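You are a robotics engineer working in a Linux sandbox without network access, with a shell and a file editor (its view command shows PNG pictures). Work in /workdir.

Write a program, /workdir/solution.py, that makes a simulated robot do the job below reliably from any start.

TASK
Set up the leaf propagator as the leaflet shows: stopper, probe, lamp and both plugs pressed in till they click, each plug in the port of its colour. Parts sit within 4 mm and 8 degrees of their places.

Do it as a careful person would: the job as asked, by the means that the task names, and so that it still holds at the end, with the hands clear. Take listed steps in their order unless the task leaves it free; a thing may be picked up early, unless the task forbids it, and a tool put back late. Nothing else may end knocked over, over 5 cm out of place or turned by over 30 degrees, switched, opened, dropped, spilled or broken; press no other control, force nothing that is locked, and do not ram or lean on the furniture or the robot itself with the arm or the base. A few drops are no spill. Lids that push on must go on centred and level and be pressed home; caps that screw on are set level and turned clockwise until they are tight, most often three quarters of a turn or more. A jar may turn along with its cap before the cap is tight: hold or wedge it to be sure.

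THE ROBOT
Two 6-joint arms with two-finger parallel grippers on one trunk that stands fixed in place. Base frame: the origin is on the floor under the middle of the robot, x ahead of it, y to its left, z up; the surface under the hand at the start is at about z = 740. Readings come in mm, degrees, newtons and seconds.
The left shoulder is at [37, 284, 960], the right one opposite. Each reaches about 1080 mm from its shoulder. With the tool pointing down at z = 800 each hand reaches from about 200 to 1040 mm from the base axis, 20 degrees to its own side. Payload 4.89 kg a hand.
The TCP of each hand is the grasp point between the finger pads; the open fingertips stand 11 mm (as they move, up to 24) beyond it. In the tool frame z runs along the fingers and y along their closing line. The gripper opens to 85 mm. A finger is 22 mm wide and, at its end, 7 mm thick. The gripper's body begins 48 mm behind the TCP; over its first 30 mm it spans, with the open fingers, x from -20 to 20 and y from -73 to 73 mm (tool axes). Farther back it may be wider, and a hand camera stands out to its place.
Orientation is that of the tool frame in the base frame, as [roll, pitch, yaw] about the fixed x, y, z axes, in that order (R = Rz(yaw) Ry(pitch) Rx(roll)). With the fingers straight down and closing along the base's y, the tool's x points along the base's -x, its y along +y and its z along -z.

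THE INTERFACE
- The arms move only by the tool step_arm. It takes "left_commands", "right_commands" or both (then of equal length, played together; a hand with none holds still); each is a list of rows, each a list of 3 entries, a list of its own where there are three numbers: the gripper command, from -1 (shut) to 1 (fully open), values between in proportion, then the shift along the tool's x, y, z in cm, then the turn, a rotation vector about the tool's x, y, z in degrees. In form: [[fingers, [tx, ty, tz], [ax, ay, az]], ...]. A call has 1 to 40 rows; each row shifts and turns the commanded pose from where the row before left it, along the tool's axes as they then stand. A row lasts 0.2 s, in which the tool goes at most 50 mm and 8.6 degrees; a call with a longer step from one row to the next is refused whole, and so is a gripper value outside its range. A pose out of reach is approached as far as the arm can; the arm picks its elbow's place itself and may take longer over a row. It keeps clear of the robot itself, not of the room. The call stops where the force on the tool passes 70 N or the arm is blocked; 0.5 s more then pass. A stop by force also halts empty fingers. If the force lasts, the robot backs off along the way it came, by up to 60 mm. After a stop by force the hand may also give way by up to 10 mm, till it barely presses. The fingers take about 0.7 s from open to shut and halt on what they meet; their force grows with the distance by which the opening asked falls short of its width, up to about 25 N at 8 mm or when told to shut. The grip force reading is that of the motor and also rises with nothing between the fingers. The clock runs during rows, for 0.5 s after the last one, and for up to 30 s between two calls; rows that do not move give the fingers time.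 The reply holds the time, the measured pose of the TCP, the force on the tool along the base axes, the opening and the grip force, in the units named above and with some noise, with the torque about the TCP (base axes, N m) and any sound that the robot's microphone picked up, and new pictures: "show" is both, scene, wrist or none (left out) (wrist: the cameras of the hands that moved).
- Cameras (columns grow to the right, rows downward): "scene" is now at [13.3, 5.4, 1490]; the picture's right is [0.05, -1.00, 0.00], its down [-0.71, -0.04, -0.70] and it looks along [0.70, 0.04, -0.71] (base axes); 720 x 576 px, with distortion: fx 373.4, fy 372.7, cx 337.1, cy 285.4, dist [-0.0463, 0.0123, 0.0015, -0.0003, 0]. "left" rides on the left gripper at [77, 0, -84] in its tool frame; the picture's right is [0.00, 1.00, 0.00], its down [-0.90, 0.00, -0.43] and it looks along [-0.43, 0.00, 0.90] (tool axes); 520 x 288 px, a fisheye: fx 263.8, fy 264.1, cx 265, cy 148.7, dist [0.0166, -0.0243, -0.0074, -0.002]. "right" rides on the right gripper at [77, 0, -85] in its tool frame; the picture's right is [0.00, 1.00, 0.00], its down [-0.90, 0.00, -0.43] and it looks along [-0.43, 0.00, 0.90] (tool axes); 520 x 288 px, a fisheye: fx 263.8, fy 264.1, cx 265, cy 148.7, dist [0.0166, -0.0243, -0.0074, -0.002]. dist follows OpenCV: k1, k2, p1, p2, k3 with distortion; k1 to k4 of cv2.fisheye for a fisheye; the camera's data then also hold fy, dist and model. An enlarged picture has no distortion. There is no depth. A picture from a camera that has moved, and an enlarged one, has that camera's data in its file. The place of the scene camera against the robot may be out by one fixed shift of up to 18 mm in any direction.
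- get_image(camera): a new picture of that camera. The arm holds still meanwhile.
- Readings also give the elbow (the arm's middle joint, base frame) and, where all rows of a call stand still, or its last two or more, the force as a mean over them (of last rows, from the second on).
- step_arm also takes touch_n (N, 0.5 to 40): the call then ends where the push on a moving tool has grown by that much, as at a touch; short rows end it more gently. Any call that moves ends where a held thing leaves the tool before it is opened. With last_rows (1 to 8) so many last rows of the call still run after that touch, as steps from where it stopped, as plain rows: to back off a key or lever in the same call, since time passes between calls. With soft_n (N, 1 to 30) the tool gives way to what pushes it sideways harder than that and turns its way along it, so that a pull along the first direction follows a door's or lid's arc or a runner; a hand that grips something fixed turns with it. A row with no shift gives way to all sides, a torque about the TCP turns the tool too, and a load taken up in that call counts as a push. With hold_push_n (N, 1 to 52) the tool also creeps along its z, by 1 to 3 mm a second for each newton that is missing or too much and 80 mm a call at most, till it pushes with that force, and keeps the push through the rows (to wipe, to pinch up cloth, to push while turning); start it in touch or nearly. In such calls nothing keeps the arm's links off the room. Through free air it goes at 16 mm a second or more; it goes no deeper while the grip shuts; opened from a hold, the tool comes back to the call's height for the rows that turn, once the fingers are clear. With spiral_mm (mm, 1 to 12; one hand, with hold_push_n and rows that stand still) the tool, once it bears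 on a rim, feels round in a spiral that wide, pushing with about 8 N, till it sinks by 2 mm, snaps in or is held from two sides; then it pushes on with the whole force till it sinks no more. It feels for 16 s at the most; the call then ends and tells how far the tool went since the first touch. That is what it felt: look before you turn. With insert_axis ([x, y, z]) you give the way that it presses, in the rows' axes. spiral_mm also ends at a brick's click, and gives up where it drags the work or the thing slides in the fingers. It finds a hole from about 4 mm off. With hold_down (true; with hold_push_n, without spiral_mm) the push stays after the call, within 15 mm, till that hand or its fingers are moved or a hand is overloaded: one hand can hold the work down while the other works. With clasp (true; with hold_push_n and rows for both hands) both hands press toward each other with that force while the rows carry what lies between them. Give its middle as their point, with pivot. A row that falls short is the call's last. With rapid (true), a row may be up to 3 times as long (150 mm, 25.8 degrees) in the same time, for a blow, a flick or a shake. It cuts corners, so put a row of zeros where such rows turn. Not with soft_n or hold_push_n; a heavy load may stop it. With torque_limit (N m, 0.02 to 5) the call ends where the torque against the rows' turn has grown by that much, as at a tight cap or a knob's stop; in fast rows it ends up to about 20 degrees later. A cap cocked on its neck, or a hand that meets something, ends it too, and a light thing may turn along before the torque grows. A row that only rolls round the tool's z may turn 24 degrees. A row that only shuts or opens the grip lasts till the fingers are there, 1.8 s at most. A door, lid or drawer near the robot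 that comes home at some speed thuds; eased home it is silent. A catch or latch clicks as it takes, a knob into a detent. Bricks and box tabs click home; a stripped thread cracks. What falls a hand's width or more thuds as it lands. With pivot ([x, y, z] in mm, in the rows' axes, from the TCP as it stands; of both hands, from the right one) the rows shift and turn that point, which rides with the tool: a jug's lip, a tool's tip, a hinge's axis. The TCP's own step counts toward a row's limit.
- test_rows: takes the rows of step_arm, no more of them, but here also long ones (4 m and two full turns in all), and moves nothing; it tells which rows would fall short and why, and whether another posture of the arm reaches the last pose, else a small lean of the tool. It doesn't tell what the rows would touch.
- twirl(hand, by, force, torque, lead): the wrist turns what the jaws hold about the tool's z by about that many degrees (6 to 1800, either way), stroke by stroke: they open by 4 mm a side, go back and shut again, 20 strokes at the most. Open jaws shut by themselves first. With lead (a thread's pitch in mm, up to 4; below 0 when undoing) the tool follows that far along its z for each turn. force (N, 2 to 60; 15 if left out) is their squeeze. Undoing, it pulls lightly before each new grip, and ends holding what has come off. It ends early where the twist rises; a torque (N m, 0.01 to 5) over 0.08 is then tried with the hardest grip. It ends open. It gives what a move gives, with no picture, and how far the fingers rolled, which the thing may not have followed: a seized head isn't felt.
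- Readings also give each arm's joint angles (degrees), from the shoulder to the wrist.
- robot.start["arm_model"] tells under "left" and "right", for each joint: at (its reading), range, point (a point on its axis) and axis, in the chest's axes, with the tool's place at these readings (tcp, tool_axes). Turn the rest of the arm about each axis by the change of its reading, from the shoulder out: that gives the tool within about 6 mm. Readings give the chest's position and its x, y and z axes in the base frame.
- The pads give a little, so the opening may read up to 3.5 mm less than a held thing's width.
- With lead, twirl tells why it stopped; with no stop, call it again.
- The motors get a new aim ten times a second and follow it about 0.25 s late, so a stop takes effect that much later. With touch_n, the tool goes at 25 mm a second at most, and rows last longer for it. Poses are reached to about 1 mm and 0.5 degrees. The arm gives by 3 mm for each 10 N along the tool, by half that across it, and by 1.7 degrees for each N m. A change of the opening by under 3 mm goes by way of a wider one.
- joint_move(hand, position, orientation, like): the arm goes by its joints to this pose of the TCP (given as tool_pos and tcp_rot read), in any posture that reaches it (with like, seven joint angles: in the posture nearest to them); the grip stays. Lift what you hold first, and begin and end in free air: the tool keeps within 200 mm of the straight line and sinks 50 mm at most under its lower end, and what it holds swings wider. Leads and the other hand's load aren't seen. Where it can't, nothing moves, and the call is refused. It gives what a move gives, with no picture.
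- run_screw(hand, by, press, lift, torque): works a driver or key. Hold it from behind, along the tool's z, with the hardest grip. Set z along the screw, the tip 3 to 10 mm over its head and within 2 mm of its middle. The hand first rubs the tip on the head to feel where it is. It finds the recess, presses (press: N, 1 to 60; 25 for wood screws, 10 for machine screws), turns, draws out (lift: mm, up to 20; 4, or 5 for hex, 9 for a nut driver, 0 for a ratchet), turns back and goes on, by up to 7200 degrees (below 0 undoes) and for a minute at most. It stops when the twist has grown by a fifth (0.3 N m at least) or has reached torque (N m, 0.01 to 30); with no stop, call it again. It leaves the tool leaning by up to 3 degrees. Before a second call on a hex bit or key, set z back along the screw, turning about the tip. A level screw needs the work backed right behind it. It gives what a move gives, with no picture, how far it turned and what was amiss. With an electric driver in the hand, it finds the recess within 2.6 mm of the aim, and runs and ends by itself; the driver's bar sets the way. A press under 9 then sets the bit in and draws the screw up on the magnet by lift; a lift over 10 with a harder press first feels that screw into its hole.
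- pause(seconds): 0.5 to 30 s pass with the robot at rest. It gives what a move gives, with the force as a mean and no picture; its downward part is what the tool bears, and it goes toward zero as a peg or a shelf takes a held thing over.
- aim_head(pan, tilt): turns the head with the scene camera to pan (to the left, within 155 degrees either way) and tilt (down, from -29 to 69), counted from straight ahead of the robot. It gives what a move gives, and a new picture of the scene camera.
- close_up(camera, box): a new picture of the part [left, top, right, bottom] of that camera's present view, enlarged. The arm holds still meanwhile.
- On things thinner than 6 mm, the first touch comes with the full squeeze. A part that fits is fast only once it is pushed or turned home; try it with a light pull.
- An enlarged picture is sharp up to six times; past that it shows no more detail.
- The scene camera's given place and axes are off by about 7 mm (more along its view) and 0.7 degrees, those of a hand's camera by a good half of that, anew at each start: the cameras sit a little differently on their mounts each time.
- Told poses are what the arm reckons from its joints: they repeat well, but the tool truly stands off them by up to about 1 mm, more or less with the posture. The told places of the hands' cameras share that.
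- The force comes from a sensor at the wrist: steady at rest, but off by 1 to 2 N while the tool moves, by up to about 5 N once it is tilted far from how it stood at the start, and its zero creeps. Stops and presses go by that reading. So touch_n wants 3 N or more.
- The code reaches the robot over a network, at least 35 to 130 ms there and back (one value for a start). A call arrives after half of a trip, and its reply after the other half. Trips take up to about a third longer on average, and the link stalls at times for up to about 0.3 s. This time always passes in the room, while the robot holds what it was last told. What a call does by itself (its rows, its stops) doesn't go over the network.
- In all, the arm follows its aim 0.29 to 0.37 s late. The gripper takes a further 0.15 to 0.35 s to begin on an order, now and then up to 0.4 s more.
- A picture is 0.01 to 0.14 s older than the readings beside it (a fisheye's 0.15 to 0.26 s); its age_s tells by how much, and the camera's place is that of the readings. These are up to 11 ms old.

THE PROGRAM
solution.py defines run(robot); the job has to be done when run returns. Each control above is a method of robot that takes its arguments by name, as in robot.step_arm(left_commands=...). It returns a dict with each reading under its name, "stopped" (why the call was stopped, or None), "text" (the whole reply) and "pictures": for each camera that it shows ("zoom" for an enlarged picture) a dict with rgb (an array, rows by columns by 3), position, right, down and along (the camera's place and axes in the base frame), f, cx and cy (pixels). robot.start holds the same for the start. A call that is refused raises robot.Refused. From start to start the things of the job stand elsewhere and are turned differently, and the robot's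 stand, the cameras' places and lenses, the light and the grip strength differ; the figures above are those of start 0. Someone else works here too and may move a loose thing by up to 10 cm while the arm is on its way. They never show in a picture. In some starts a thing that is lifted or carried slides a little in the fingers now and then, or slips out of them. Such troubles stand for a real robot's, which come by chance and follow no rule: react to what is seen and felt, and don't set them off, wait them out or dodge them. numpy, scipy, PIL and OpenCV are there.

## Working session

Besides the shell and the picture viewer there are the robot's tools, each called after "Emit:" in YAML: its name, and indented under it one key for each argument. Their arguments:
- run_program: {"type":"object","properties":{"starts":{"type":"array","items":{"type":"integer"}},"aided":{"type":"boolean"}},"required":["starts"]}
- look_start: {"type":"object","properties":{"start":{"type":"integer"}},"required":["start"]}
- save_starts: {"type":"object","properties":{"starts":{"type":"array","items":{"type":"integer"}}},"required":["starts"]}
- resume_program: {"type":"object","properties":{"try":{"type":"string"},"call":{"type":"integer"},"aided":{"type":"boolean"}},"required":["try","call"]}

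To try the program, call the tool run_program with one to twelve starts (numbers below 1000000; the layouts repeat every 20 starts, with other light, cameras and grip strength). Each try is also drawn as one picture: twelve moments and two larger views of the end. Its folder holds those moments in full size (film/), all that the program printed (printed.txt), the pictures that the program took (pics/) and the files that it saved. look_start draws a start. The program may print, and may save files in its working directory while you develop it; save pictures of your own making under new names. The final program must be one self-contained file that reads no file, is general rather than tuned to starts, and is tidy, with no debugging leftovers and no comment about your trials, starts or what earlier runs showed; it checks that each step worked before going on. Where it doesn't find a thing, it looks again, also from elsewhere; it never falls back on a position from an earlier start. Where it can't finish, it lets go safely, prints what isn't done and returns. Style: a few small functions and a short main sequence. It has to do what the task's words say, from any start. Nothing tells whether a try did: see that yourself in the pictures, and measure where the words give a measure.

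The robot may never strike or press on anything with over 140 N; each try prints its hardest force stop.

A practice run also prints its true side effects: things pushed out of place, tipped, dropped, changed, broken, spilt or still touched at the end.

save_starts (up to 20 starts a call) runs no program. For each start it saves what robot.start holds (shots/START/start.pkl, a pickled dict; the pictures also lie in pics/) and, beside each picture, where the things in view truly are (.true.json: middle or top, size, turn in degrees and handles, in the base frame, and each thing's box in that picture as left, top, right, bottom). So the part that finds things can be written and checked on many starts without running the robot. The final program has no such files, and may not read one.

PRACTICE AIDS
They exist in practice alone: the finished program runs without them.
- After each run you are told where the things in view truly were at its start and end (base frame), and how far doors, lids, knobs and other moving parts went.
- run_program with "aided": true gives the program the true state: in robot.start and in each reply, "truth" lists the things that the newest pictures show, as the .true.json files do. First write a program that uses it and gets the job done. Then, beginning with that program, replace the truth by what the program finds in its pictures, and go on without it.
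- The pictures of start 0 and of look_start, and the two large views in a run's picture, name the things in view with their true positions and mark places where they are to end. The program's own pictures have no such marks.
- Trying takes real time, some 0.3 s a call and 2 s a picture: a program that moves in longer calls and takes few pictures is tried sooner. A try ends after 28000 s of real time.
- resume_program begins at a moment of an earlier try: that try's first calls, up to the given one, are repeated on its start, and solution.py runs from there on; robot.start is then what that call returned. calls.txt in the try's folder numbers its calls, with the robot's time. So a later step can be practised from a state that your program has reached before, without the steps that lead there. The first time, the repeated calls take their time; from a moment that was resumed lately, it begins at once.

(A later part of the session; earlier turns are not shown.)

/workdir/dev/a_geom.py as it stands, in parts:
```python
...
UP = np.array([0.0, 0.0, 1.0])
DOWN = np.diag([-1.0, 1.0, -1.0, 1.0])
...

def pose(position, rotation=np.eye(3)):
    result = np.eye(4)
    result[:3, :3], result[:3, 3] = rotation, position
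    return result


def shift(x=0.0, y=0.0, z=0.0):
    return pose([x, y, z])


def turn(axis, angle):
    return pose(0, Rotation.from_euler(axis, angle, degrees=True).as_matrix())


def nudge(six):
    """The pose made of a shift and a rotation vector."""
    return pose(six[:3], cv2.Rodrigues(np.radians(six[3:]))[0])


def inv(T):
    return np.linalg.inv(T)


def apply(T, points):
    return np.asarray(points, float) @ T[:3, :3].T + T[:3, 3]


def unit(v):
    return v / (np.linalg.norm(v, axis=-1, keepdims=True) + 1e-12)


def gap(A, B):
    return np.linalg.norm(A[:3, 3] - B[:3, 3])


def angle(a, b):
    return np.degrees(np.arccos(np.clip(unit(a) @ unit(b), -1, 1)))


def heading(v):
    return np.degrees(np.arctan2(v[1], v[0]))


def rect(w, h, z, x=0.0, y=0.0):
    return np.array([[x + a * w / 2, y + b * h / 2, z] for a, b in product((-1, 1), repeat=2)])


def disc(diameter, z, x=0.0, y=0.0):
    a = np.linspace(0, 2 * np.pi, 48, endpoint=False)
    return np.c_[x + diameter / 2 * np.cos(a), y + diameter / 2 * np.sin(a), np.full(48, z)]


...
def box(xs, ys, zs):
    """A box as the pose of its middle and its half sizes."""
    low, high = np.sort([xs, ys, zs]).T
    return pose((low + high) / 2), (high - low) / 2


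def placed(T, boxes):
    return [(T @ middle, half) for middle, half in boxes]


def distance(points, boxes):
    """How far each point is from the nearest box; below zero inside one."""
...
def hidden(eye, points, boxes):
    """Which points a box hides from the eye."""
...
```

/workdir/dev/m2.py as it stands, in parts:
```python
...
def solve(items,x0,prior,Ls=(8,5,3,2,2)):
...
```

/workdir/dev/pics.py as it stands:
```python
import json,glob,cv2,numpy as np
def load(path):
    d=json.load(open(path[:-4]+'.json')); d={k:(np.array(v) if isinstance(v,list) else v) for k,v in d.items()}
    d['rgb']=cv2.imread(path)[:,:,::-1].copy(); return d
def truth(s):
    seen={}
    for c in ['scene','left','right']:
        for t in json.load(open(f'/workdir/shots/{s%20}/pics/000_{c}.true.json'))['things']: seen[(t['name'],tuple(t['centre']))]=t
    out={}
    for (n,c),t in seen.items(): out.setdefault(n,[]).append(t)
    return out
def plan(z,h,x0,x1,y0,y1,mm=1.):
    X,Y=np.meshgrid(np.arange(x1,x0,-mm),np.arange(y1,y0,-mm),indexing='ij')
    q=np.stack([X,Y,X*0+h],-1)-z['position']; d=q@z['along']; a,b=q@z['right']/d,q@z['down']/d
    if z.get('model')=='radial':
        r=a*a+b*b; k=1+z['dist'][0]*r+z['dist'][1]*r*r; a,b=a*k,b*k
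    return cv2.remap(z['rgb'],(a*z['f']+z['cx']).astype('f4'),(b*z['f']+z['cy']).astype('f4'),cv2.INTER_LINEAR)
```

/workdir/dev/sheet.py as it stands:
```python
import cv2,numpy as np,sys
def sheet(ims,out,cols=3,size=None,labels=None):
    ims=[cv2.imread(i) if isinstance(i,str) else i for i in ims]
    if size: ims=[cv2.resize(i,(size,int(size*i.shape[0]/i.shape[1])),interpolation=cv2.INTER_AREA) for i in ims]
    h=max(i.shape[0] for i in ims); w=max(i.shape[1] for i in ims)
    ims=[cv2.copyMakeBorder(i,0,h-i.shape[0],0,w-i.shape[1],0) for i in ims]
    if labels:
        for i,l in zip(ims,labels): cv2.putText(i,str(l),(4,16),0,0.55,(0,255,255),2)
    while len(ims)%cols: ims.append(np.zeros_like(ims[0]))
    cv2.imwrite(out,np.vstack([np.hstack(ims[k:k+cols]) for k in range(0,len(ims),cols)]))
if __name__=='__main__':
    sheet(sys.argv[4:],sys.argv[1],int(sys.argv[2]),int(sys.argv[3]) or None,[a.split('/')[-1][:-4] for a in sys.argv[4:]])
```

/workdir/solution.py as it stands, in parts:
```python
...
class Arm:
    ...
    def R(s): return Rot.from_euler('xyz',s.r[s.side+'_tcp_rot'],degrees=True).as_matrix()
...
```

```bash
cd /workdir/dev; cat > b_see.py <<'E'
# ---------------------------------------------------------------- pictures

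def ramp(value, low, high):
    return np.clip((value - low) / (high - low), 0, 1)


class View:
    """An enlarged picture, the corrected pose of its camera and the boxes that block its sight."""

    def __init__(self, picture, correction=np.eye(4), covers=()):
        self.rgb = picture["rgb"].astype(np.float32)
        self.told = pose(picture["position"], np.array([picture[k] for k in ("right", "down", "along")]).T)
        self.pose, self.covers = self.told @ correction, list(covers)
        self.f, self.middle = picture["f"], np.array([picture["cx"], picture["cy"]])

    def pixels(self, T, points):
        """The pixels of points whose frame has the pose T in the camera's frame."""
        q = apply(T, points)
        return q[..., :2] / np.maximum(q[..., 2:], 1) * self.f + self.middle

    def project(self, points):
        return self.pixels(inv(self.pose), points)

    def inside(self, uv, border=2):
        return ((uv > border) & (uv < np.array(self.rgb.shape[1::-1]) - 1 - border)).all(-1)

    @cached_property
    def colours(self):
        """How much each pixel has of each colour, judged against the green of the table."""
        r, g, b = np.log(cv2.GaussianBlur(self.rgb, (0, 0), 0.7) + 10).transpose(2, 0, 1)
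        warm, green, light = r - b, g - (r + b) / 2, (r + g + b) / 3
        plain = (np.abs(warm) < 0.4) & (green < 0.3)
        table = plain & (green >= np.percentile(green[plain], 80)) if plain.any() else ~plain
        warm = warm - np.clip(np.median(warm[table]), -0.2, 0.2)
        green = green - np.clip(np.median(green[table]), 0.04, 0.2)
        light = light - np.median(light[table])
        cool = ramp(np.abs(warm), 0.45, 0.3)
        grey = ramp(green, -0.05, -0.1) * cool
        return {"grey": grey, "white": grey * ramp(light, 0.1, 0.4), "black": grey * ramp(light, 0.3, 0.0),
                "table": ramp(green, -0.1, -0.05) * ramp(green, 0.25, 0.12) * cool,
                "pot": ramp(green, 0.06, 0.2) * cool,
                "dark": ramp(light, 0.0, -0.7), "bright": ramp(light, -0.1, 0.4),
                "wood": ramp(warm, 0.3, 0.45) * ramp(green, 0.12, 0.02) * ramp(green, -0.35, -0.25),
                "yellow": ramp(warm, 0.45, 0.8) * ramp(green, 0.0, 0.12),
                "red": ramp(warm, 0.2, 0.4) * ramp(green, -0.22, -0.35), "blue": ramp(warm, -0.25, -0.55)}


def sample(image, uv):
    return cv2.remap(image, uv.astype(np.float32), None, cv2.INTER_LINEAR)


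def search(view, marks, z, period, centre, span, count=1):
    """The best level poses near the centre for a pattern of coloured patches (colour, x, y, w, h, weight)."""
    reach = max(np.hypot(abs(x) + w / 2, abs(y) + h / 2) for _, x, y, w, h, _ in marks)
    step = max(reach / 50, span / 200, 0.8)
    n, pad = int(span * 1.2 / step), int(reach / step) + 1
    axis = np.arange(-n - pad, n + pad + 1) * step
    plane = np.stack([*np.meshgrid(axis, axis), np.zeros((len(axis),) * 2)], -1).astype(np.float32)
    outside = np.hypot(*np.meshgrid(axis[pad:-pad], axis[pad:-pad])) > span * 1.2
    found = []
    for yaw in np.arange(*period, np.clip(np.degrees(2.5 * step / reach), 3, 10)):
        T = shift(*centre[:2], z) @ turn("z", yaw)
        uv = view.pixels(inv(view.pose) @ T, plane)
        layers = {c: sample(view.colours[c], uv) for c in {mark[0] for mark in marks}}
        score = np.where(outside, -9.0, 0.0)
        for colour, x, y, w, h, weight in marks:
            mean = cv2.blur(layers[colour], (int(w / step) // 2 * 2 + 1, int(h / step) // 2 * 2 + 1))
            i, j = pad + round(y / step), pad + round(x / step)
            score += weight * mean[i:i + 2 * n + 1, j:j + 2 * n + 1]
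        for _ in range(count):
            i, j = np.unravel_index(score.argmax(), score.shape)
            found.append((score[i, j], T @ shift((j - n) * step, (i - n) * step)))
            cv2.circle(score, (int(j), int(i)), pad, -9.0, -1)
    best, full = [], sum(max(mark[5], 0) for mark in marks)
    for score, T in sorted(found, key=lambda item: -item[0]):
        if len(best) < count and all(gap(T, other) > reach * 0.8 for _, other in best):
            best.append((score / full, T))
    return best


def outline(view, T, shapes):
    """Points on the visible outlines of convex shapes, their outward normals in the picture and their colours."""
    hulls = []
    for corners, colour in shapes:
        order = cv2.convexHull(view.pixels(T, corners).astype(np.float32), returnPoints=False)[:, 0]
        hulls.append((corners[order], view.pixels(T, corners[order]), np.linalg.matrix_rank(corners - corners[0]) == 3))
    points, normals, colours = [], [], []
    for (corners, uv, thick), (_, colour) in zip(hulls, shapes):
        sides, spans = np.roll(uv, -1, 0) - uv, np.roll(corners, -1, 0) - corners
        ends = np.r_[0, np.cumsum(np.linalg.norm(sides, axis=1))]
        count = int(np.clip(ends[-1] / 6, 16, 100))
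        k, part = np.divmod(np.interp((np.arange(count) + 0.5) / count * ends[-1], ends, np.arange(len(ends))), 1)
        k = k.astype(int)
        at = corners[k] + spans[k] * part[:, None]
        pixels = view.pixels(T, at)
        keep = view.inside(pixels) & ~hidden(view.pose[:3, 3], apply(view.pose @ T, at), view.covers)
        for _, other, other_thick in hulls:
            if thick and other_thick and other is not uv:
                edge = unit(np.roll(other, -1, 0) - other)[:, ::-1] * [1, -1]
                keep &= ((pixels[:, None] - other) * edge).sum(2).max(1) > 1
        points.append(at[keep])
        normals.append((unit(sides)[:, ::-1] * [1, -1])[k[keep]])
        colours += [colour] * keep.sum()
    return np.vstack(points), np.vstack(normals), np.array(colours)


def edges(view, T, shapes, reach):
    """Outline points, their normals, the edge pixel that matches each, whether there is one, and pixels per mm."""
    points, normals, colours = outline(view, T, shapes)
    if not len(points):
        return points, normals, normals, np.zeros(0, bool), 1.0
    uv, scale = view.pixels(T, points), view.f / apply(T, points)[:, 2].mean()
    reach = max(reach * scale, 2.0)
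    steps = np.arange(-reach - 3, reach + 3.01, 0.5)
    lines = uv[:, None] + steps[:, None] * normals[:, None]
    across = normals[:, None, ::-1] * [1, -1]
    profile = sum(sample(view.rgb, lines + k * across) for k in (-1, 0, 1)) / 3
    slope = 2 * np.linalg.norm(gaussian_filter1d(profile, 1.5, axis=1, order=1), axis=2)
    gate = np.ones_like(slope)
    for colour in set(colours) - {"any"}:
        share = sample(view.colours[colour.lstrip("-")], lines[colours == colour])
        drop = np.roll(share, 5, 1) - np.roll(share, -5, 1)
        gate[colours == colour] = ramp(-drop if colour[0] == "-" else drop, 0.1, 0.4)
    peak = (slope >= np.roll(slope, 1, 1)) & (slope > np.roll(slope, -1, 1)) & (np.abs(steps) <= reach)
    worth = peak * gate * np.sqrt(slope) * (slope > 3) * np.exp(-0.7 * (steps / reach) ** 2) * view.inside(lines, 1)
    rows, k = np.arange(len(uv)), np.clip(worth.argmax(1), 1, len(steps) - 2)
    before, top, after = slope[rows, k - 1], slope[rows, k], slope[rows, k + 1]
    offset = steps[k] + 0.25 * np.clip((after - before) / np.maximum(2 * top - before - after, 1e-6), -1, 1)
    return points, normals, uv + offset[:, None] * normals, worth[rows, k] > 0.5, scale


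def align(sights, sigma, reach):
    """Fits unknowns x, with spreads sigma, so that outlines lie on edges.

    A sight is (view, shapes, place), where place(x) is the pose of the shapes in the camera's frame.
    Returns x and, for each sight, the share of its outline that then lies on an edge.
    """
    sigma, x = np.asarray(sigma, float), np.zeros(len(sigma))
    for width in np.geomspace(reach, 0.6, 5):
        matches = [edges(view, place(x), shapes, width) for view, shapes, place in sights]

        def misses(x):
            return [((view.pixels(place(x), points) - uv) * normals).sum(1)
                    for (view, _, place), (points, normals, uv, _, _) in zip(sights, matches)]

        base = np.concatenate(misses(x))
        slopes = np.array([np.concatenate(misses(x + 0.01 * e)) - base for e in np.eye(len(x))]).T / 0.01
        loose = np.concatenate([np.full(len(ok), max(width * scale / 3, 0.5)) for *_, ok, scale in matches])
        trust = np.concatenate([ok * min(1, 25 / (len(ok) + 1)) / (0.2 + 0.04 * scale) ** 2 for *_, ok, scale in matches])
        step = np.zeros(len(x))
        for _ in range(8):
            weight = trust / (1 + ((base + slopes @ step) / loose) ** 2) ** 2
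            step = -np.linalg.solve(slopes.T * weight @ slopes + np.diag(sigma ** -2), slopes.T * weight @ base + x / sigma ** 2)
        x = x + step
    return x, [(ok & (np.abs(miss) < 0.8 + 0.2 * scale)).sum() / max(len(ok), 20)
               for miss, (*_, ok, scale) in zip(misses(x), matches)]


def fit(views, shapes, T, sigma, reach=5.0):
    """The pose near T at which the shapes fit the views, and how well. Sigma is in T's own axes."""
    x, shares = align([(view, shapes, lambda x, C=inv(view.pose) @ T: C @ nudge(x)) for view in views], sigma, reach)
    return T @ nudge(x), shares[0]


E
cat > c_arm.py <<'E'
# ---------------------------------------------------------------- the arms

UPPER_ARM, FOREARM, WRIST, TOOL, SIDEWAYS = 425.0, 392.0, 100.0, 242.0, 134.0
OPEN = 85.0
CAMERA = np.array([77.0, 0.0, -84.0])


def tip(width):
    """How far the fingertips stand beyond the TCP at this opening."""
    return np.interp(width, [0, 15, 30, 45, 60, 85], [24.3, 24.4, 23.7, 21.8, 18.9, 11.0])


def pads(width):
    end = tip(width)
    return [box((-11, 11), (s * width / 2, s * (width / 2 + 7)), (end - 37.5, end)) for s in (-1, 1)]


def gripper(width):
    """The gripper as boxes in the tool frame."""
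    end, half = tip(width), width / 2
    links = [box((-x, x), (s * half, s * (half + y)), (end - far, end - near))
             for s in (-1, 1) for x, y, near, far in ((8, 14, 20, 38), (19, 28, 38, 62))]
    return pads(width) + links + [box((-20, 20), (-60 - half / 3, 60 + half / 3), (-85, -42)),
                                  box((-38, 38), (-42, 42), (-142, -70)), box((62, 104), (-17, 17), (-118, -80))]


def skin(boxes, pitch=8.0):
    """Points spread over the faces of boxes."""
    clouds = []
    for middle, half in boxes:
        grid = np.array(list(product(*(np.linspace(-1, 1, int(np.clip(2 * h / pitch, 0, 5)) + 2) for h in half))))
        clouds.append(apply(middle, grid[np.abs(grid).max(1) > 0.999] * half))
    return np.vstack(clouds)


class Link:
    """The robot and its latest readings."""

    def __init__(self, robot):
        self.robot, self.state = robot, robot.start

    def call(self, name, **arguments):
        self.state = getattr(self.robot, name)(**arguments)
        return self.state


class Arm:
    def __init__(self, link, side):
        self.link, self.side, self.sign = link, side, 1 if side == "left" else -1
        start = link.robot.start
        self.shoulder = np.add(start["chest position"], start["arm_model"][side]["point"][0])
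        self.opening, self.correction = OPEN, np.eye(4)

    def reading(self, name):
        return np.array(self.link.state[f"{self.side}_{name}"], float)

    @property
    def pose(self):
        return pose(self.reading("tool_pos"), Rotation.from_euler("xyz", self.reading("tcp_rot"), degrees=True).as_matrix())

    @property
    def width(self):
        return float(self.reading("grip_width"))

    def wrist(self, position, pointing):
        """The wrist's middle, the normal of the arm's plane and the axis of the last joint but one."""
        middle = position - TOOL * pointing
        out = middle - self.shoulder
        yaw = np.arctan2(out[1], out[0]) + self.sign * np.arcsin(min(1, SIDEWAYS / np.hypot(*out[:2])))
        normal = np.array([-np.sin(yaw), np.cos(yaw), 0])
        return middle, normal, unit(np.cross(pointing, normal))

    def roll(self, T):
        axis = self.wrist(T[:3, 3], T[:3, 2])[2]
        return np.degrees(np.arctan2(axis @ T[:3, 1], -axis @ T[:3, 0]))

    def joints(self, T):
        """The places of the arm's joints from the elbow to the flange, or None if the pose is out of reach."""
        middle, normal, axis = self.wrist(T[:3, 3], T[:3, 2])
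        inner = middle - WRIST * axis
        outer = inner + self.sign * (SIDEWAYS - 7) * normal
        root = self.shoulder - self.sign * 7 * normal
        length, along = np.linalg.norm(outer - root), unit(outer - root)
        if not 300 < length < UPPER_ARM + FOREARM - 8 or abs(self.roll(T)) > 170 or abs(normal @ T[:3, 2]) > 0.93:
            return None
        foot = (UPPER_ARM ** 2 - FOREARM ** 2 + length ** 2) / (2 * length)
        elbow = root + foot * along + np.sqrt(UPPER_ARM ** 2 - foot ** 2) * np.cross(along, normal)
        return np.array([elbow, outer, inner, middle, middle + 100 * T[:3, 2]])

    def clearance(self, T, cloud, obstacles):
        """The least room between the obstacles and the arm, with a cloud of points riding on its tool."""
        joints = self.joints(T)
        if joints is None:
            return -1000.0
        spine = np.linspace(joints[:-1], joints[1:], 5).reshape(-1, 3)
        return min(distance(spine, obstacles).min() - 62, distance(apply(T, cloud), obstacles).min())

    def path(self, A, B, stride=45.0):
        """Poses on the straight way from A to B, with the wrist rolling within its range."""
        rolls = self.roll(A), self.roll(B)
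        swing = max(abs(rolls[1] - rolls[0]) + angle(A[:3, 2], B[:3, 2]), np.linalg.norm(Rotation.from_matrix(
            A[:3, :3].T @ B[:3, :3]).as_rotvec(degrees=True)))
        count, poses = int(max(gap(A, B) / stride, swing / min(7.0, stride / 4))) + 1, []
        for t in np.arange(1, count) / count:
            position, pointing = A[:3, 3] * (1 - t) + B[:3, 3] * t, unit(A[:3, 2] * (1 - t) + B[:3, 2] * t)
            x = -self.wrist(position, pointing)[2]
            poses.append(pose(position, np.c_[x, np.cross(pointing, x), pointing]) @ turn("z", rolls[0] * (1 - t) + rolls[1] * t))
        return poses + [B]

    def step(self, rows, **options):
        fingers = float(np.clip(self.opening / OPEN * 2 - 1, -1, 1))
        return self.link.call("step_arm", **{f"{self.side}_commands": [[fingers, *row] for row in rows]}, **options)

    def go(self, *goals, stride=45.0, **options):
        """Moves through the goals; returns why it was stopped, if it was."""
        poses, rows = [self.pose], []
        for goal in goals:
            poses += self.path(poses[-1], goal, stride)
        for A, B in zip(poses, poses[1:]):
            move = inv(A) @ B
            twist = Rotation.from_matrix(move[:3, :3]).as_rotvec(degrees=True)
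            pieces = int(np.linalg.norm(twist) / 8.5) + 1
            rows += [[(move[:3, 3] / 10 / pieces).tolist(), (twist / pieces).tolist()]] * pieces
        for first in range(0, len(rows), 40):
            if self.step(rows[first:first + 40], **options)["stopped"]:
                break
        return self.link.state["stopped"]

    def grip(self, opening):
        self.opening = opening
        self.step([[[0, 0, 0], [0, 0, 0]]])

    def look(self, point, radius):
        """An enlarged picture of a ball in the room, taken by the hand's camera."""
        camera = self.pose @ shift(*CAMERA) @ turn("y", -25.5) @ turn("z", 90)
        lens = self.link.robot.start["pictures"][self.side]
        q = apply(inv(camera), point)
        centre = np.array([lens["cx"], lens["cy"]]) + lens["f"] * np.radians(angle(q, UP)) * unit(q[:2])
        self.link.call("pause", seconds=0.5)
        picture = zoom(self.link, self.side, centre, lens["f"] * radius / np.linalg.norm(q))
        return View(picture, self.correction, placed(self.pose, gripper(self.width)))


def zoom(link, camera, centre, half):
    size = np.array(link.robot.start["pictures"][camera]["rgb"].shape[1::-1])
    half = np.minimum(half, size / 2)
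    centre = np.clip(centre, half, size - half)
    return link.call("close_up", camera=camera, box=np.r_[centre - half, centre + half].round(1).tolist())["pictures"]["zoom"]


E
cat > d_parts.py <<'E'
# ---------------------------------------------------------------- the parts
WELL = (-35.0, -13.5)
BASE_SHAPES = [(rect(226, 183, 30), "bright"), (rect(134.8, 134.8, 30, *WELL), "any"), (rect(16.8, 10.6, 30, -35, 76.5), "any"),
               (disc(21.8, 30, 78, -43.5), "blue"), (disc(21.8, 30, 78, 31.5), "yellow")]
BASE_MARKS = [("white", 0, 0, 220, 176, 1), ("blue", 78, -43.5, 14, 14, .5), ("yellow", 78, 31.5, 14, 14, .5),
              ("white", 0, 100, 220, 12, -.3), ("white", 122, 0, 12, 176, -.3), ("white", -122, 0, 12, 176, -.3)]
GRID_MARKS = [("black", 0, 0, 112, 16, 1), ("black", 0, 0, 16, 112, 1)] + [
    m for s in (-1, 1) for m in (("black", 54, 0, 6, 112, .25), ("black", 0, s * 54, 112, 6, .25), ("black", s * 54, 0, 6, 112, .25), ("black", s * 68, 0, 8, 112, -.5), ("black", 0, s * 68, 112, 8, -.5))][1:] + [
    ("black", a * 30, b * 30, 34, 34, -.25) for a, b in product((-1, 1), repeat=2)]
CELL_MARKS = [("table", 0, 0, 34, 34, -1), ("pot", 0, 0, 26, 26, -.5), ("pot", 0, 0, 60, 60, 1)] + [m for a, b in ((1, 0), (0, 1), (-1, 0), (0, -1)) for m in (
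    ("dark", 14 * a, 14 * b, 7, 7, .3), ("bright", 9 * (a - b), 9 * (a + b), 8, 8, .3))]
DOME_MARKS = [("red", -40, 0, 20, 20, 1), ("blue", 40, 0, 20, 20, 1), ("white", 0, 0, 28, 10, .4)]
BLOCK_MARKS = [("wood", 0, 0, 270, 76, 1)] + [("wood", 0, s * 47, 270, 10, -.25) for s in (-1, 1)] + [("wood", s * 145, 0, 10, 76, -.25) for s in (-1, 1)]
LEAFLET_MARKS = [("grey", 0, 14, 410, 22, 1), ("table", 0, -10, 410, 16, 1), ("table", -225, 10, 24, 24, .3), ("grey", -195, 14, 24, 22, .3), ("grey", 0, 100, 380, 100, .5)]
E
cat > t1.py <<'E'
exec(''.join(open(f).read() for f in ['a_geom.py','b_see.py','c_arm.py','d_parts.py']))
from pics import load,truth,glob
import time
np.set_printoptions(precision=1,suppress=True,linewidth=200)
def show(n,res,tr,per):
    o=''
    for sc,T in res:
        t=min(tr,key=lambda t:np.linalg.norm(t['centre'][:2]-T[:2,3])) if tr else None
        o+=f' {sc:.2f}'+(f'{T[:2,3]-t["centre"][:2]}{(heading(T[:3,0])-t["yaw"]+per/2)%per-per/2:.0f}' if t else f'{T[:2,3]}{heading(T[:3,0]):.0f}')
    return ' '+n+o
for s in range(10):
    t0=time.time()
    f=sorted(glob.glob(f'../runs/006_start{s}/pics/*zoom.png')); T=truth(s); V=[View(load(x)) for x in f]
    b=search(V[1],BASE_MARKS,770,(0,360),[680,0],200); o=show('base',b,T['propagator base'],360)
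    B=shift(*T['propagator base'][0]['centre'][:2],740)@turn('z',-90)
    B1,q=fit([V[1]],BASE_SHAPES,b[0][1]@shift(z=-30),[10,10,5,1,1,5],10)
    corr=inv(V[1].pose)@B@inv(B1)@V[1].pose; V=[View(load(x),corr) for x in f]
    o+=f' q{q:.2f}'+show('grid',search(V[1],GRID_MARKS,760,(0,90),[800,100],300,2),T['cell grid'],90)
    o+=show('dome',search(V[0],DOME_MARKS,810,(0,360),[680,300],350,2),T['clear dome'],360)
    o+='\n   '+show('cell',search(V[0],CELL_MARKS,782,(0,90),[650,300],380,5),T['leaf cutting cell'],90)
    o+='\n   '+show('block',search(V[2],BLOCK_MARKS,772,(-180,0),[720,-330],200),T['parts block'],180)
    o+=show('leaf',search(V[2],LEAFLET_MARKS,740,(-120,-60),[820,-330],200),T.get('propagator leaflet'),360)
    print(s,o,round(time.time()-t0,1))
E
python3 t1.py
```

```text
0  base 0.89[5.6 8.8]0 q0.97 grid 0.79[-1.6 -0.4]0 0.23[ -43.4 -322.4]-12 dome 0.63[-6.3 -3.5]-1 0.50[-60.7  38. ]118
    cell 0.48[1.5 0. ]4 0.47[168.7  76.8]39 0.44[0.9 1.8]1 0.43[0.1 0.5]2 0.43[236.6 -49.1]-37
    block 0.50[-46.   42.8]-2 leaf 0.87[ 912.6 -339.7]-87 3.3
1  base 0.90[21.7 -3.6]0 q0.85 grid 0.60[-4.4 -1.8]2 0.29[ 153.3 -357.3]17 dome 0.68[-4.9 -3.3]0 0.48[-45.7  47.5]109
    cell 0.44[198.5 145.3]-4 0.43[ -27.1 -116.1]7 0.42[ -25.9 -150.8]-13 0.40[3.2 0.4]3 0.38[2.5 0.8]2
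    block 0.55[-36.6  49.3]-2 leaf 0.79[-93.5   3.7]1 3.3
2  base 0.90[ -9.1 -10.1]0 q0.88 grid 0.82[-3.9 -0.2]0 0.28[ 141.8 -126. ]42 dome 0.76[-3.  -1.6]2 0.47[-45.2 -53. ]111
    cell 0.46[1.7 1.8]1 0.44[2.6 1.5]-2 0.42[253.6 -51.7]-29 0.41[252.8 -86.2]35 0.39[ 0.6 -0.1]3
    block 0.62[-25.5   3.3]0 leaf 0.76[-93.3   9.5]0 3.0
3  base 0.89[-12.5  -0.2]0 q0.83 grid 0.76[-5.  -0.2]-2 0.21[ 149.3 -144.5]-32 dome 0.68[-1.3 -3.1]1 0.53[36.5 16.6]65
    cell 0.42[-178.6  227.9]-13 0.42[-167.   313.3]6 0.37[2.  0.1]-0 0.36[-162.   270.2]-7 0.36[ 3.  -0.9]2
    block 0.69[-27.6   4.9]0 leaf 0.71[1041.6 -303.8]-87 2.9
4  base 0.91[10.5  5.4]0 q0.86 grid 0.78[-4.8  0.6]-1 0.28[ 118.  -137.5]11 dome 0.66[-4.8 -3.9]-2 0.52[-38.9  22.3]-65
    cell 0.46[185.3  49. ]-13 0.45[ 45.6 107.9]-9 0.44[1.5 0.2]1 0.44[2.1 0. ]0 0.42[  -4.6 -214.4]4
    block 0.72[-28.5   0.8]-1 leaf 0.70[-84.7   3.9]-4 3.5
5  base 0.91[-0.1 -0.5]0 q0.87 grid 0.79[-2.4 -1.1]2 0.32[ 155.1 -179.1]32 dome 0.83[ 1. -0.]1 0.41[-18.4 -69.6]-123
    cell 0.43[  10.9 -124.1]-29 0.43[  12.1 -158.8]41 0.41[1.5 0.7]-2 0.39[1.7 1.6]-3 0.37[ -3.7 -87.1]9
    block 0.70[-29.8   9.3]-1 leaf 0.84[-93.2   0.8]0 3.7
6  base 0.90[-6.3  6. ]0 q0.94 grid 0.29[ 247.3 -376.8]25 0.27[ 36.1 -21.9]1 dome 0.66[-3.5 -0.9]-1 0.52[24.6 34.5]-70
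    cell 0.46[1.6 0. ]3 0.46[209.   28.2]28 0.45[125.6  31.4]28 0.45[1.2 0.6]2 0.42[1.9 1.5]2
    block 0.61[-30.6   6.4]-1 leaf 0.70[113.9 122.5]-7 3.3
7  base 0.90[3.3 8.5]0 q0.89 grid 0.73[-1.4 -1.1]1 0.27[ 121.  -310.3]-20 dome 0.85[-0.  -0.1]2 0.49[-61.2  15.6]100
    cell 0.44[3.1 0.6]-3 0.43[1.3 1.8]2 0.43[ 3.  -0.3]-1 0.42[  66.7 -144.6]31 0.41[2.3 0.2]-3
    block 0.72[-27.2   1.9]0 leaf 0.82[-92.9   0.8]-1 3.7
8  base 0.90[-18.7  -9.6]0 q0.85 grid 0.73[-1.8 -1.6]1 0.28[ 155.1 -245.6]-20 dome 0.68[-4.2 -3. ]0 0.50[-27.6 -38.8]-65
    cell 0.44[-30.1 219.1]-18 0.42[1.8 1.4]1 0.38[2.2 0.5]6 0.38[1.  0.4]-1 0.38[ 53.3 215.9]-18
    block 0.54[-29.6   6. ]-2 leaf 0.84[ 828.9 -407.1]-87 3.0
9  base 0.89[12.4  2.6]0 q0.93 grid 0.50[-3.6 -3.5]2 0.25[ 191.3 -236.5]-7 dome 0.79[-0.9 -0.1]1 0.41[-63.2 -46.2]139
    cell 0.43[  71.7 -204.4]3 0.43[  68.1 -238.7]-10 0.41[  81.5 -166.5]-42 0.40[0.5 0.6]1 0.37[3.  2.2]2
    block 0.72[-29.4   4.1]2 leaf 0.88[-94.   5.]1 2.9
```

```bash
cd /workdir/dev; python3 - <<'E'
s=open('b_see.py').read()
s=s.replace('''        score = np.where(outside, -9.0, 0.0)
''','''        score = np.where(outside, -99.0, 0.0)
''').replace('''            score += weight * mean[i:i + 2 * n + 1, j:j + 2 * n + 1]
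''','''            mean = mean[i:i + 2 * n + 1, j:j + 2 * n + 1]
            score += abs(weight) * np.log(0.02 + (mean if weight > 0 else 1 - mean))
''').replace('pad, -9.0, -1','pad, -99.0, -1').replace('sum(max(mark[5], 0) for mark in marks)','sum(abs(mark[5]) for mark in marks)').replace('best.append((score / full, T))','best.append((np.exp(score / full), T))')
open('b_see.py','w').write(s)
s=open('d_parts.py').read()
s=s[:s.index('GRID_MARKS')]+'''SIDES = ((1, 0), (0, 1), (-1, 0), (0, -1))
def around(colour, out, along, across, weight, skew=0):
    return [(colour, a * out - b * skew, b * out + a * skew, *((across, along) if a else (along, across)), weight) for a, b in SIDES]
GRID_MARKS = around("black", 30, 16, 50, 1) + around("black", 54, 112, 6, .5) + around("black", 70, 112, 12, -.7) + around("black", 30, 34, 34, -.3, 30)
CELL_MARKS = [("table", 0, 0, 34, 34, -3), ("pot", 0, 0, 64, 64, 2), ("pot", 0, 0, 24, 24, -2)] + around("dark", 14, 7, 7, 1) + around("bright", 9, 8, 8, 1, 9)
DOME_MARKS = [("red", -40, 0, 20, 20, 1), ("blue", 40, 0, 20, 20, 1), ("white", 0, 0, 28, 10, .3)]
BLOCK_MARKS = [("wood", x, y, 64, 36, 1) for x in (-102, -34, 34, 102) for y in (-20, 20)] + [("wood", 0, s * 62, 270, 16, -2) for s in (-1, 1)] + [("wood", s * 155, 0, 16, 76, -2) for s in (-1, 1)]
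LEAFLET_MARKS = [("grey", 0, 14, 410, 22, 1), ("grey", 0, -10, 410, 16, -1), ("table", -228, 30, 24, 60, .3), ("grey", -195, 14, 24, 22, .3), ("grey", 0, 100, 380, 100, .5)]
'''
open('d_parts.py','w').write(s)
E
sed -i 's/BLOCK_MARKS,772/BLOCK_MARKS,756/' t1.py; python3 t1.py
```

```text
0  base 0.94[5.6 8.8]0 q0.97 grid 0.91[-3.1 -0.4]0 0.39[ -41.3 -320.9]-6 dome 0.61[-4.2 -0.2]-1 0.17[-60.7  38. ]118
    cell 0.64[1.7 1.3]3 0.60[0.3 1.3]-1 0.58[1.2 2.1]-1 0.56[2.7 1.1]0 0.34[167.9  77.2]41
    block 0.83[-0.8 -3.6]1 leaf 0.96[ 914.9 -344.8]-87 3.1
1  base 0.95[21.7 -3.6]0 q0.85 grid 0.79[-3.4 -1.6]2 0.51[ 181.  -351.3]-28 dome 0.59[-1.7  1.3]0 0.16[-45.7  47.5]109
    cell 0.59[2.8 1.3]-2 0.54[2.2 0.7]0 0.53[1.1 2. ]-1 0.48[2.8 1.7]0 0.33[-63.9 -67.5]-18
    block 0.85[-0.4 -4.1]1 leaf 0.92[-93.8  -2.4]1 3.1
2  base 0.95[ -9.1 -10.1]0 q0.88 grid 0.93[-1.7 -0.7]0 0.54[ 248.  -132.8]39 dome 0.71[ 2.3 -0. ]2 0.16[-45.2 -53. ]111
    cell 0.62[2.3 0.8]2 0.61[3.1 1.3]0 0.56[1.1 1. ]2 0.55[1.1 0.7]0 0.33[216.7  -3.5]30
    block 0.89[ 0.6 -4.3]0 leaf 0.75[-95.2 -22.1]3 3.0
3  base 0.94[-12.5  -0.2]0 q0.83 grid 0.91[-4.8 -1.5]-2 0.39[ 153.1 -154.3]-29 dome 0.69[-1.3 -3.1]1 0.17[36.5 16.6]65
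    cell 0.53[2.1 0. ]-1 0.52[1.1 1. ]-1 0.51[3.5 0.7]-2 0.42[4.2 0.3]-3 0.34[ 63.7 -89.7]41
    block 0.95[ 0.2 -4.9]0 leaf 0.89[ 834.1 -439.7]-93 3.2
4  base 0.96[10.5  5.4]0 q0.86 grid 0.92[-3.2 -0.6]-1 0.44[ 145.6 -154.2]-34 dome 0.63[-1.1 -2.5]-2 0.17[-38.9  22.3]-65
    cell 0.62[1.2 0.7]0 0.60[ 1.4 -0.2]1 0.53[2.3 1.3]-3 0.44[3.5 2.6]-6 0.33[187.7  49. ]-6
    block 0.91[ 1.6 -4.1]2 leaf 0.90[-90.7   2.9]-1 3.0
5  base 0.96[-0.1 -0.5]0 q0.87 grid 0.92[-3. -0.]-1 0.58[ 201.2 -181.5]29 dome 0.84[ 1. -0.]1 0.12[-71.5 -21.6]119
    cell 0.59[2.1 1.6]-1 0.57[1.4 0.3]1 0.52[0.8 0.6]2 0.48[ 3.1 -0.9]0 0.36[-21.3 -97.6]6
    block 0.92[ 0.3 -3.8]-1 leaf 0.94[-93.1   5.2]0 3.3
6  base 0.95[-6.3  6. ]0 q0.94 grid 0.52[-12.9  -6. ]7 0.49[ 255.3 -376.2]31 dome 0.67[-3.5 -0.9]-1 0.17[24.6 34.5]-70
    cell 0.61[0.7 1.6]-3 0.59[1.5 0.6]0 0.56[ 2.  -0.1]6 0.56[2.6 0.8]0 0.34[204.2  21.2]-18
    block 0.90[ 1.5 -3.9]2 leaf 0.90[-92.3  -9.2]-1 3.1
7  base 0.95[3.3 8.5]0 q0.89 grid 0.89[-3.8 -1.9]1 0.43[ 170.2 -312.6]-20 dome 0.87[-0.  -0.1]2 0.17[-61.2  15.6]100
    cell 0.62[1.8 0.6]-2 0.61[2.8 1.2]1 0.60[1.7 2.5]3 0.57[2.6 1.8]-2 0.31[ 28.7 -95.5]7
    block 0.92[ 2.  -2.8]0 leaf 0.93[-93.6  -4. ]-1 3.3
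8  base 0.95[-18.7  -9.6]0 q0.85 grid 0.88[-2.1 -1.6]1 0.46[ 160.3 -254.5]-5 dome 0.69[-4.2 -1.2]0 0.17[-27.6 -38.8]-65
    cell 0.57[ 1.8 -0.3]-1 0.55[1.6 0.3]0 0.54[ 2.3 -0.1]-2 0.52[1.6 0.2]-4 0.34[ -67.5 -123.4]-28
    block 0.87[ 1.8 -3.3]-2 leaf 0.92[ 829.1 -408.8]-87 2.9
9  base 0.94[12.4  2.6]0 q0.93 grid 0.74[-4.8 -3.8]2 0.38[ 192.5 -237.4]-4 dome 0.78[ 0.6 -1. ]1 0.13[-56.4  -7.3]80
    cell 0.58[0.7 1. ]2 0.56[1.9 1.7]1 0.55[2.4 1. ]3 0.52[2.2 1.3]-3 0.34[  35.7 -178.6]-39
    block 0.92[ 1.1 -2.9]2 leaf 0.95[-91.6   4.2]-2 2.9
```

```bash
cd /workdir/dev; cat > e3.py <<'E'
import pickle
def scene(link,point,radius,corr=np.eye(4)):
    c=link.head; q=np.array(point)-c['position']; d=q@c['along']
    return View(zoom(link,'scene',np.array([q@c['right'],q@c['down']])/d*c['f']+[c['cx'],c['cy']],c['f']*radius/d*np.array([1,.8])),corr)
def eye(point,yaw,tilt,dist):
    return shift(*point)@turn('z',yaw)@DOWN@turn('y',tilt)@pose(np.array([0.43,0,-0.903])*dist-CAMERA)
def run(robot):
    link=Link(robot); L,R=Arm(link,'left'),Arm(link,'right'); log={}
    def keep(n,v,a=None):
        log[n]=dict(rgb=v.rgb.astype(np.uint8),position=v.told[:3,3],right=v.told[:3,0],down=v.told[:3,1],along=v.told[:3,2],f=v.f,cx=v.middle[0],cy=v.middle[1],tool=a.pose if a else None,width=a.width if a else None); return v
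    park=lambda a:shift(560,a.sign*360,1190)@DOWN
    for a in(L,R): a.go(park(a))
    link.head=link.call('aim_head',pan=0,tilt=48)['pictures']['scene']
    keep('left',scene(link,[620,270,760],400)); v=keep('mid',scene(link,[660,-20,760],270)); keep('right',scene(link,[680,-320,760],380))
    B,q=fit([v],BASE_SHAPES,search(v,BASE_MARKS,770,(0,360),[680,0],200)[0][1]@shift(z=-30),[10,10,5,1,1,5],10)
    P=apply(B,[0,0,30])
    for a in(L,R):
        for k,(yaw,tilt,dist) in enumerate([(0,0,300),(-70*a.sign,0,320),(60*a.sign,-15,340)]):
            T=eye(P,yaw,tilt,dist); assert a.joints(T) is not None
            a.go(T); keep(a.side+str(k),a.look(P,dist*.56),a)
        if a is R:
            tr=robot.start['truth']; tr=tr['things'] if isinstance(tr,dict) else tr
            P=[t for t in tr if t['name']=='blue probe'][0]['centre']
            T=eye(P,0,0,350); T[1,3]=max(T[1,3],B[1,3]-430); T[0,3]=min(T[0,3],780)
            a.go(shift(z=1100-a.pose[2,3])@a.pose,shift(z=1100-T[2,3])@T,T); keep('probe',a.look(P,70),a)
        a.go(shift(z=80)@a.pose,park(a))
    keep('gripper',scene(link,R.pose[:3,3]+[0,0,80],170),R)
    pickle.dump(log,open('log.pkl','wb'))
E
cat a_geom.py b_see.py c_arm.py d_parts.py e3.py > ../solution.py
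```

```text
(no output)
```

Emit:
run_program:
  starts: [12]
  aided: true

```text
start 12: the program crashed; ended at 5 s after 6 calls; force stops 0; side effects: none; picture: runs/007_start12/film.png
truly, at the start (base frame, mm): cell grid middle [988.0, 9.0, 750.0], turned 45.0 degrees; leaf cutting cell middle [712.0, 304.0, 765.0], turned 118.0 degrees; leaf cutting cell middle [849.0, 144.0, 765.0], turned 19.0 degrees; leaf cutting cell middle [646.0, 184.0, 765.0], turned 57.0 degrees; leaf cutting cell middle [690.0, 395.0, 765.0], turned -89.0 degrees; clear dome middle [870.0, 302.0, 780.0], turned -69.0 degrees; vent stopper middle [850.0, -508.0, 774.0], turned -93.0 degrees; blue probe middle [887.0, -277.0, 758.0], turned -3.0 degrees; grow lamp middle [788.0, -275.0, 835.0], turned -93.0 degrees; yellow plug middle [823.0, -347.0, 779.0], turned -93.0 degrees; blue plug middle [818.0, -467.0, 779.0], turned -93.0 degrees; lamp lead middle [735.0, -315.0, 755.0]; propagator base middle [749.0, -115.0, 755.0], turned -90.0 degrees
truly, at the end (base frame, mm): cell grid middle [988.0, 9.0, 750.0], turned 45.0 degrees; leaf cutting cell middle [712.0, 304.0, 765.0], turned 118.0 degrees; leaf cutting cell middle [849.0, 144.0, 765.0], turned 19.0 degrees; leaf cutting cell middle [646.0, 184.0, 765.0], turned 57.0 degrees; leaf cutting cell middle [690.0, 395.0, 765.0], turned -89.0 degrees; clear dome middle [870.0, 302.0, 780.0], turned -69.0 degrees; vent stopper middle [850.0, -508.0, 774.0], turned -93.0 degrees; blue probe middle [887.0, -277.0, 758.0], turned -3.0 degrees; grow lamp middle [788.0, -275.0, 835.0], turned -93.0 degrees; yellow plug middle [823.0, -347.0, 779.0], turned -93.0 degrees; blue plug middle [818.0,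 -467.0, 779.0], turned -93.0 degrees
Traceback (most recent call last):
  File "solution.py", line 460, in run
    a.go(T); keep(a.side+str(k),a.look(P,dist*.56),a)
    ~~~~^^^
  File "solution.py", line 392, in go
    poses, rows = [self.pose], []
                   ^^^^^^^^^
  File "solution.py", line 335, in pose
    return pose(self.reading("tool_pos"), Rotation.from_euler("xyz", self.reading("tcp_rot"), degrees=True).as_matrix())
                ~~~~~~~~~~~~^^^^^^^^^^^^
  File "solution.py", line 331, in reading
    return np.array(self.link.state[f"{self.side}_{name}"], float)
                    ~~~~~~~~~~~~~~~^^^^^^^^^^^^^^^^^^^^^^^
KeyError: 'left_tool_pos'
```

```bash
cd /workdir/dev; sed -i 's/self.state = getattr(self.robot, name)(\*\*arguments)/self.state = {**self.state, **getattr(self.robot, name)(**arguments)}/' c_arm.py; cat a_geom.py b_see.py c_arm.py d_parts.py e3.py > ../solution.py
```

```text
(no output)
```

Emit:
run_program:
  starts: [12]
  aided: true

```text
start 12: the program crashed; ended at 15 s after 12 calls; force stops 0; side effects: none; picture: runs/008_start12/film.png
truly, at the start (base frame, mm): cell grid middle [988.0, 9.0, 750.0], turned 45.0 degrees; leaf cutting cell middle [712.0, 304.0, 765.0], turned 118.0 degrees; leaf cutting cell middle [849.0, 144.0, 765.0], turned 19.0 degrees; leaf cutting cell middle [646.0, 184.0, 765.0], turned 57.0 degrees; leaf cutting cell middle [690.0, 395.0, 765.0], turned -89.0 degrees; clear dome middle [870.0, 302.0, 780.0], turned -69.0 degrees; vent stopper middle [850.0, -508.0, 774.0], turned -93.0 degrees; blue probe middle [887.0, -277.0, 758.0], turned -3.0 degrees; grow lamp middle [788.0, -275.0, 835.0], turned -93.0 degrees; yellow plug middle [823.0, -347.0,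 779.0], turned -93.0 degrees; blue plug middle [818.0, -467.0, 779.0], turned -93.0 degrees; lamp lead middle [735.0, -315.0, 755.0]; propagator base middle [749.0, -115.0, 755.0], turned -90.0 degrees
truly, at the end (base frame, mm): cell grid middle [988.0, 9.0, 750.0], turned 45.0 degrees; leaf cutting cell middle [712.0, 304.0, 765.0], turned 118.0 degrees; leaf cutting cell middle [849.0, 144.0, 765.0], turned 19.0 degrees; leaf cutting cell middle [646.0, 184.0, 765.0], turned 57.0 degrees; leaf cutting cell middle [690.0, 395.0, 765.0], turned -89.0 degrees; clear dome middle [870.0, 302.0, 780.0], turned -69.0 degrees; vent stopper middle [850.0, -508.0, 774.0], turned -93.0 degrees; blue probe middle [887.0, -277.0, 758.0], turned -3.0 degrees; grow lamp middle [788.0, -275.0, 835.0], turned -93.0 degrees; yellow plug middle [823.0, -347.0, 779.0], turned -93.0 degrees; blue plug middle [818.0, -467.0, 779.0], turned -93.0 degrees; propagator base middle [749.0, -115.0, 755.0], turned -90.0 degrees; lamp lead middle [735.0, -315.0, 755.0]; probe lead middle [804.0, -375.0, 768.0]; parts block middle [834.0, -390.0, 756.0], turned -93.0 degrees
Traceback (most recent call last):
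  File "solution.py", line 459, in run
    T=eye(P,yaw,tilt,dist); assert a.joints(T) is not None
                                   ^^^^^^^^^^^^^^^^^^^^^^^
AssertionError
```

```bash
cd /workdir/dev; python3 - <<'E'
s=open('e3.py').read()
s=s.replace("enumerate([(0,0,300),(-70*a.sign,0,320),(60*a.sign,-15,340)]):","enumerate([(-65*a.sign,0,300),(0,-15,300),(65*a.sign,0,300)]):")
s=s.replace("T=eye(P,yaw,tilt,dist); assert a.joints(T) is not None","T=next(T for t in (0,-10,-20) for T in [eye(P,yaw+heading(P-a.shoulder),tilt+t,dist)] if a.joints(T) is not None)")
s=s.replace("T[0,3]=min(T[0,3],780)","T[0,3]=min(T[0,3],B[0,3]+100)")
open('e3.py','w').write(s)
E
cat a_geom.py b_see.py c_arm.py d_parts.py e3.py > ../solution.py
```

```text
(no output)
```

Emit:
run_program:
  starts: [12]
  aided: true

```text
start 12: the program ran to its end; ended at 44 s after 30 calls; force stops 0; side effects: none; picture: runs/009_start12/film.png
truly, at the start (base frame, mm): cell grid middle [988.0, 9.0, 750.0], turned 45.0 degrees; leaf cutting cell middle [712.0, 304.0, 765.0], turned 118.0 degrees; leaf cutting cell middle [849.0, 144.0, 765.0], turned 19.0 degrees; leaf cutting cell middle [646.0, 184.0, 765.0], turned 57.0 degrees; leaf cutting cell middle [690.0, 395.0, 765.0], turned -89.0 degrees; clear dome middle [870.0, 302.0, 780.0], turned -69.0 degrees; vent stopper middle [850.0, -508.0, 774.0], turned -93.0 degrees; blue probe middle [887.0, -277.0, 758.0], turned -3.0 degrees; grow lamp middle [788.0, -275.0, 835.0], turned -93.0 degrees; yellow plug middle [823.0, -347.0, 779.0], turned -93.0 degrees; blue plug middle [818.0, -467.0, 779.0], turned -93.0 degrees; lamp lead middle [735.0, -315.0, 755.0]; propagator base middle [749.0, -115.0, 755.0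], turned -90.0 degrees
truly, at the end (base frame, mm): cell grid middle [988.0, 9.0, 750.0], turned 45.0 degrees; leaf cutting cell middle [712.0, 304.0, 765.0], turned 118.0 degrees; leaf cutting cell middle [849.0, 144.0, 765.0], turned 19.0 degrees; leaf cutting cell middle [646.0, 184.0, 765.0], turned 57.0 degrees; leaf cutting cell middle [690.0, 395.0, 765.0], turned -89.0 degrees; clear dome middle [870.0, 302.0, 780.0], turned -69.0 degrees; vent stopper middle [850.0, -508.0, 774.0], turned -93.0 degrees; blue probe middle [887.0, -277.0, 758.0], turned -3.0 degrees; grow lamp middle [788.0, -275.0, 835.0], turned -93.0 degrees; yellow plug middle [823.0, -347.0, 779.0], turned -93.0 degrees; blue plug middle [818.0, -467.0, 779.0], turned -93.0 degrees
```

```bash
cd /workdir/dev; python3 - <<'E'
import pickle
from sheet import sheet
l=pickle.load(open('../runs/009_start12/log.pkl','rb'))
k=['right','probe','gripper','right0','right1','left2']
sheet([l[n]['rgb'][:,:,::-1].copy() for n in k],'/tmp/a.png',3,500,k)
print([(n,l[n]['f']) for n in l])
E
```

```text
[('left', 833.7), ('mid', 1289.3), ('right', 912.1), ('left0', 360.6), ('left1', 361.3), ('left2', 362.5), ('right0', 360.6), ('right1', 362.4), ('right2', 362.2), ('probe', 1268.7), ('gripper', 1048.8)]
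```

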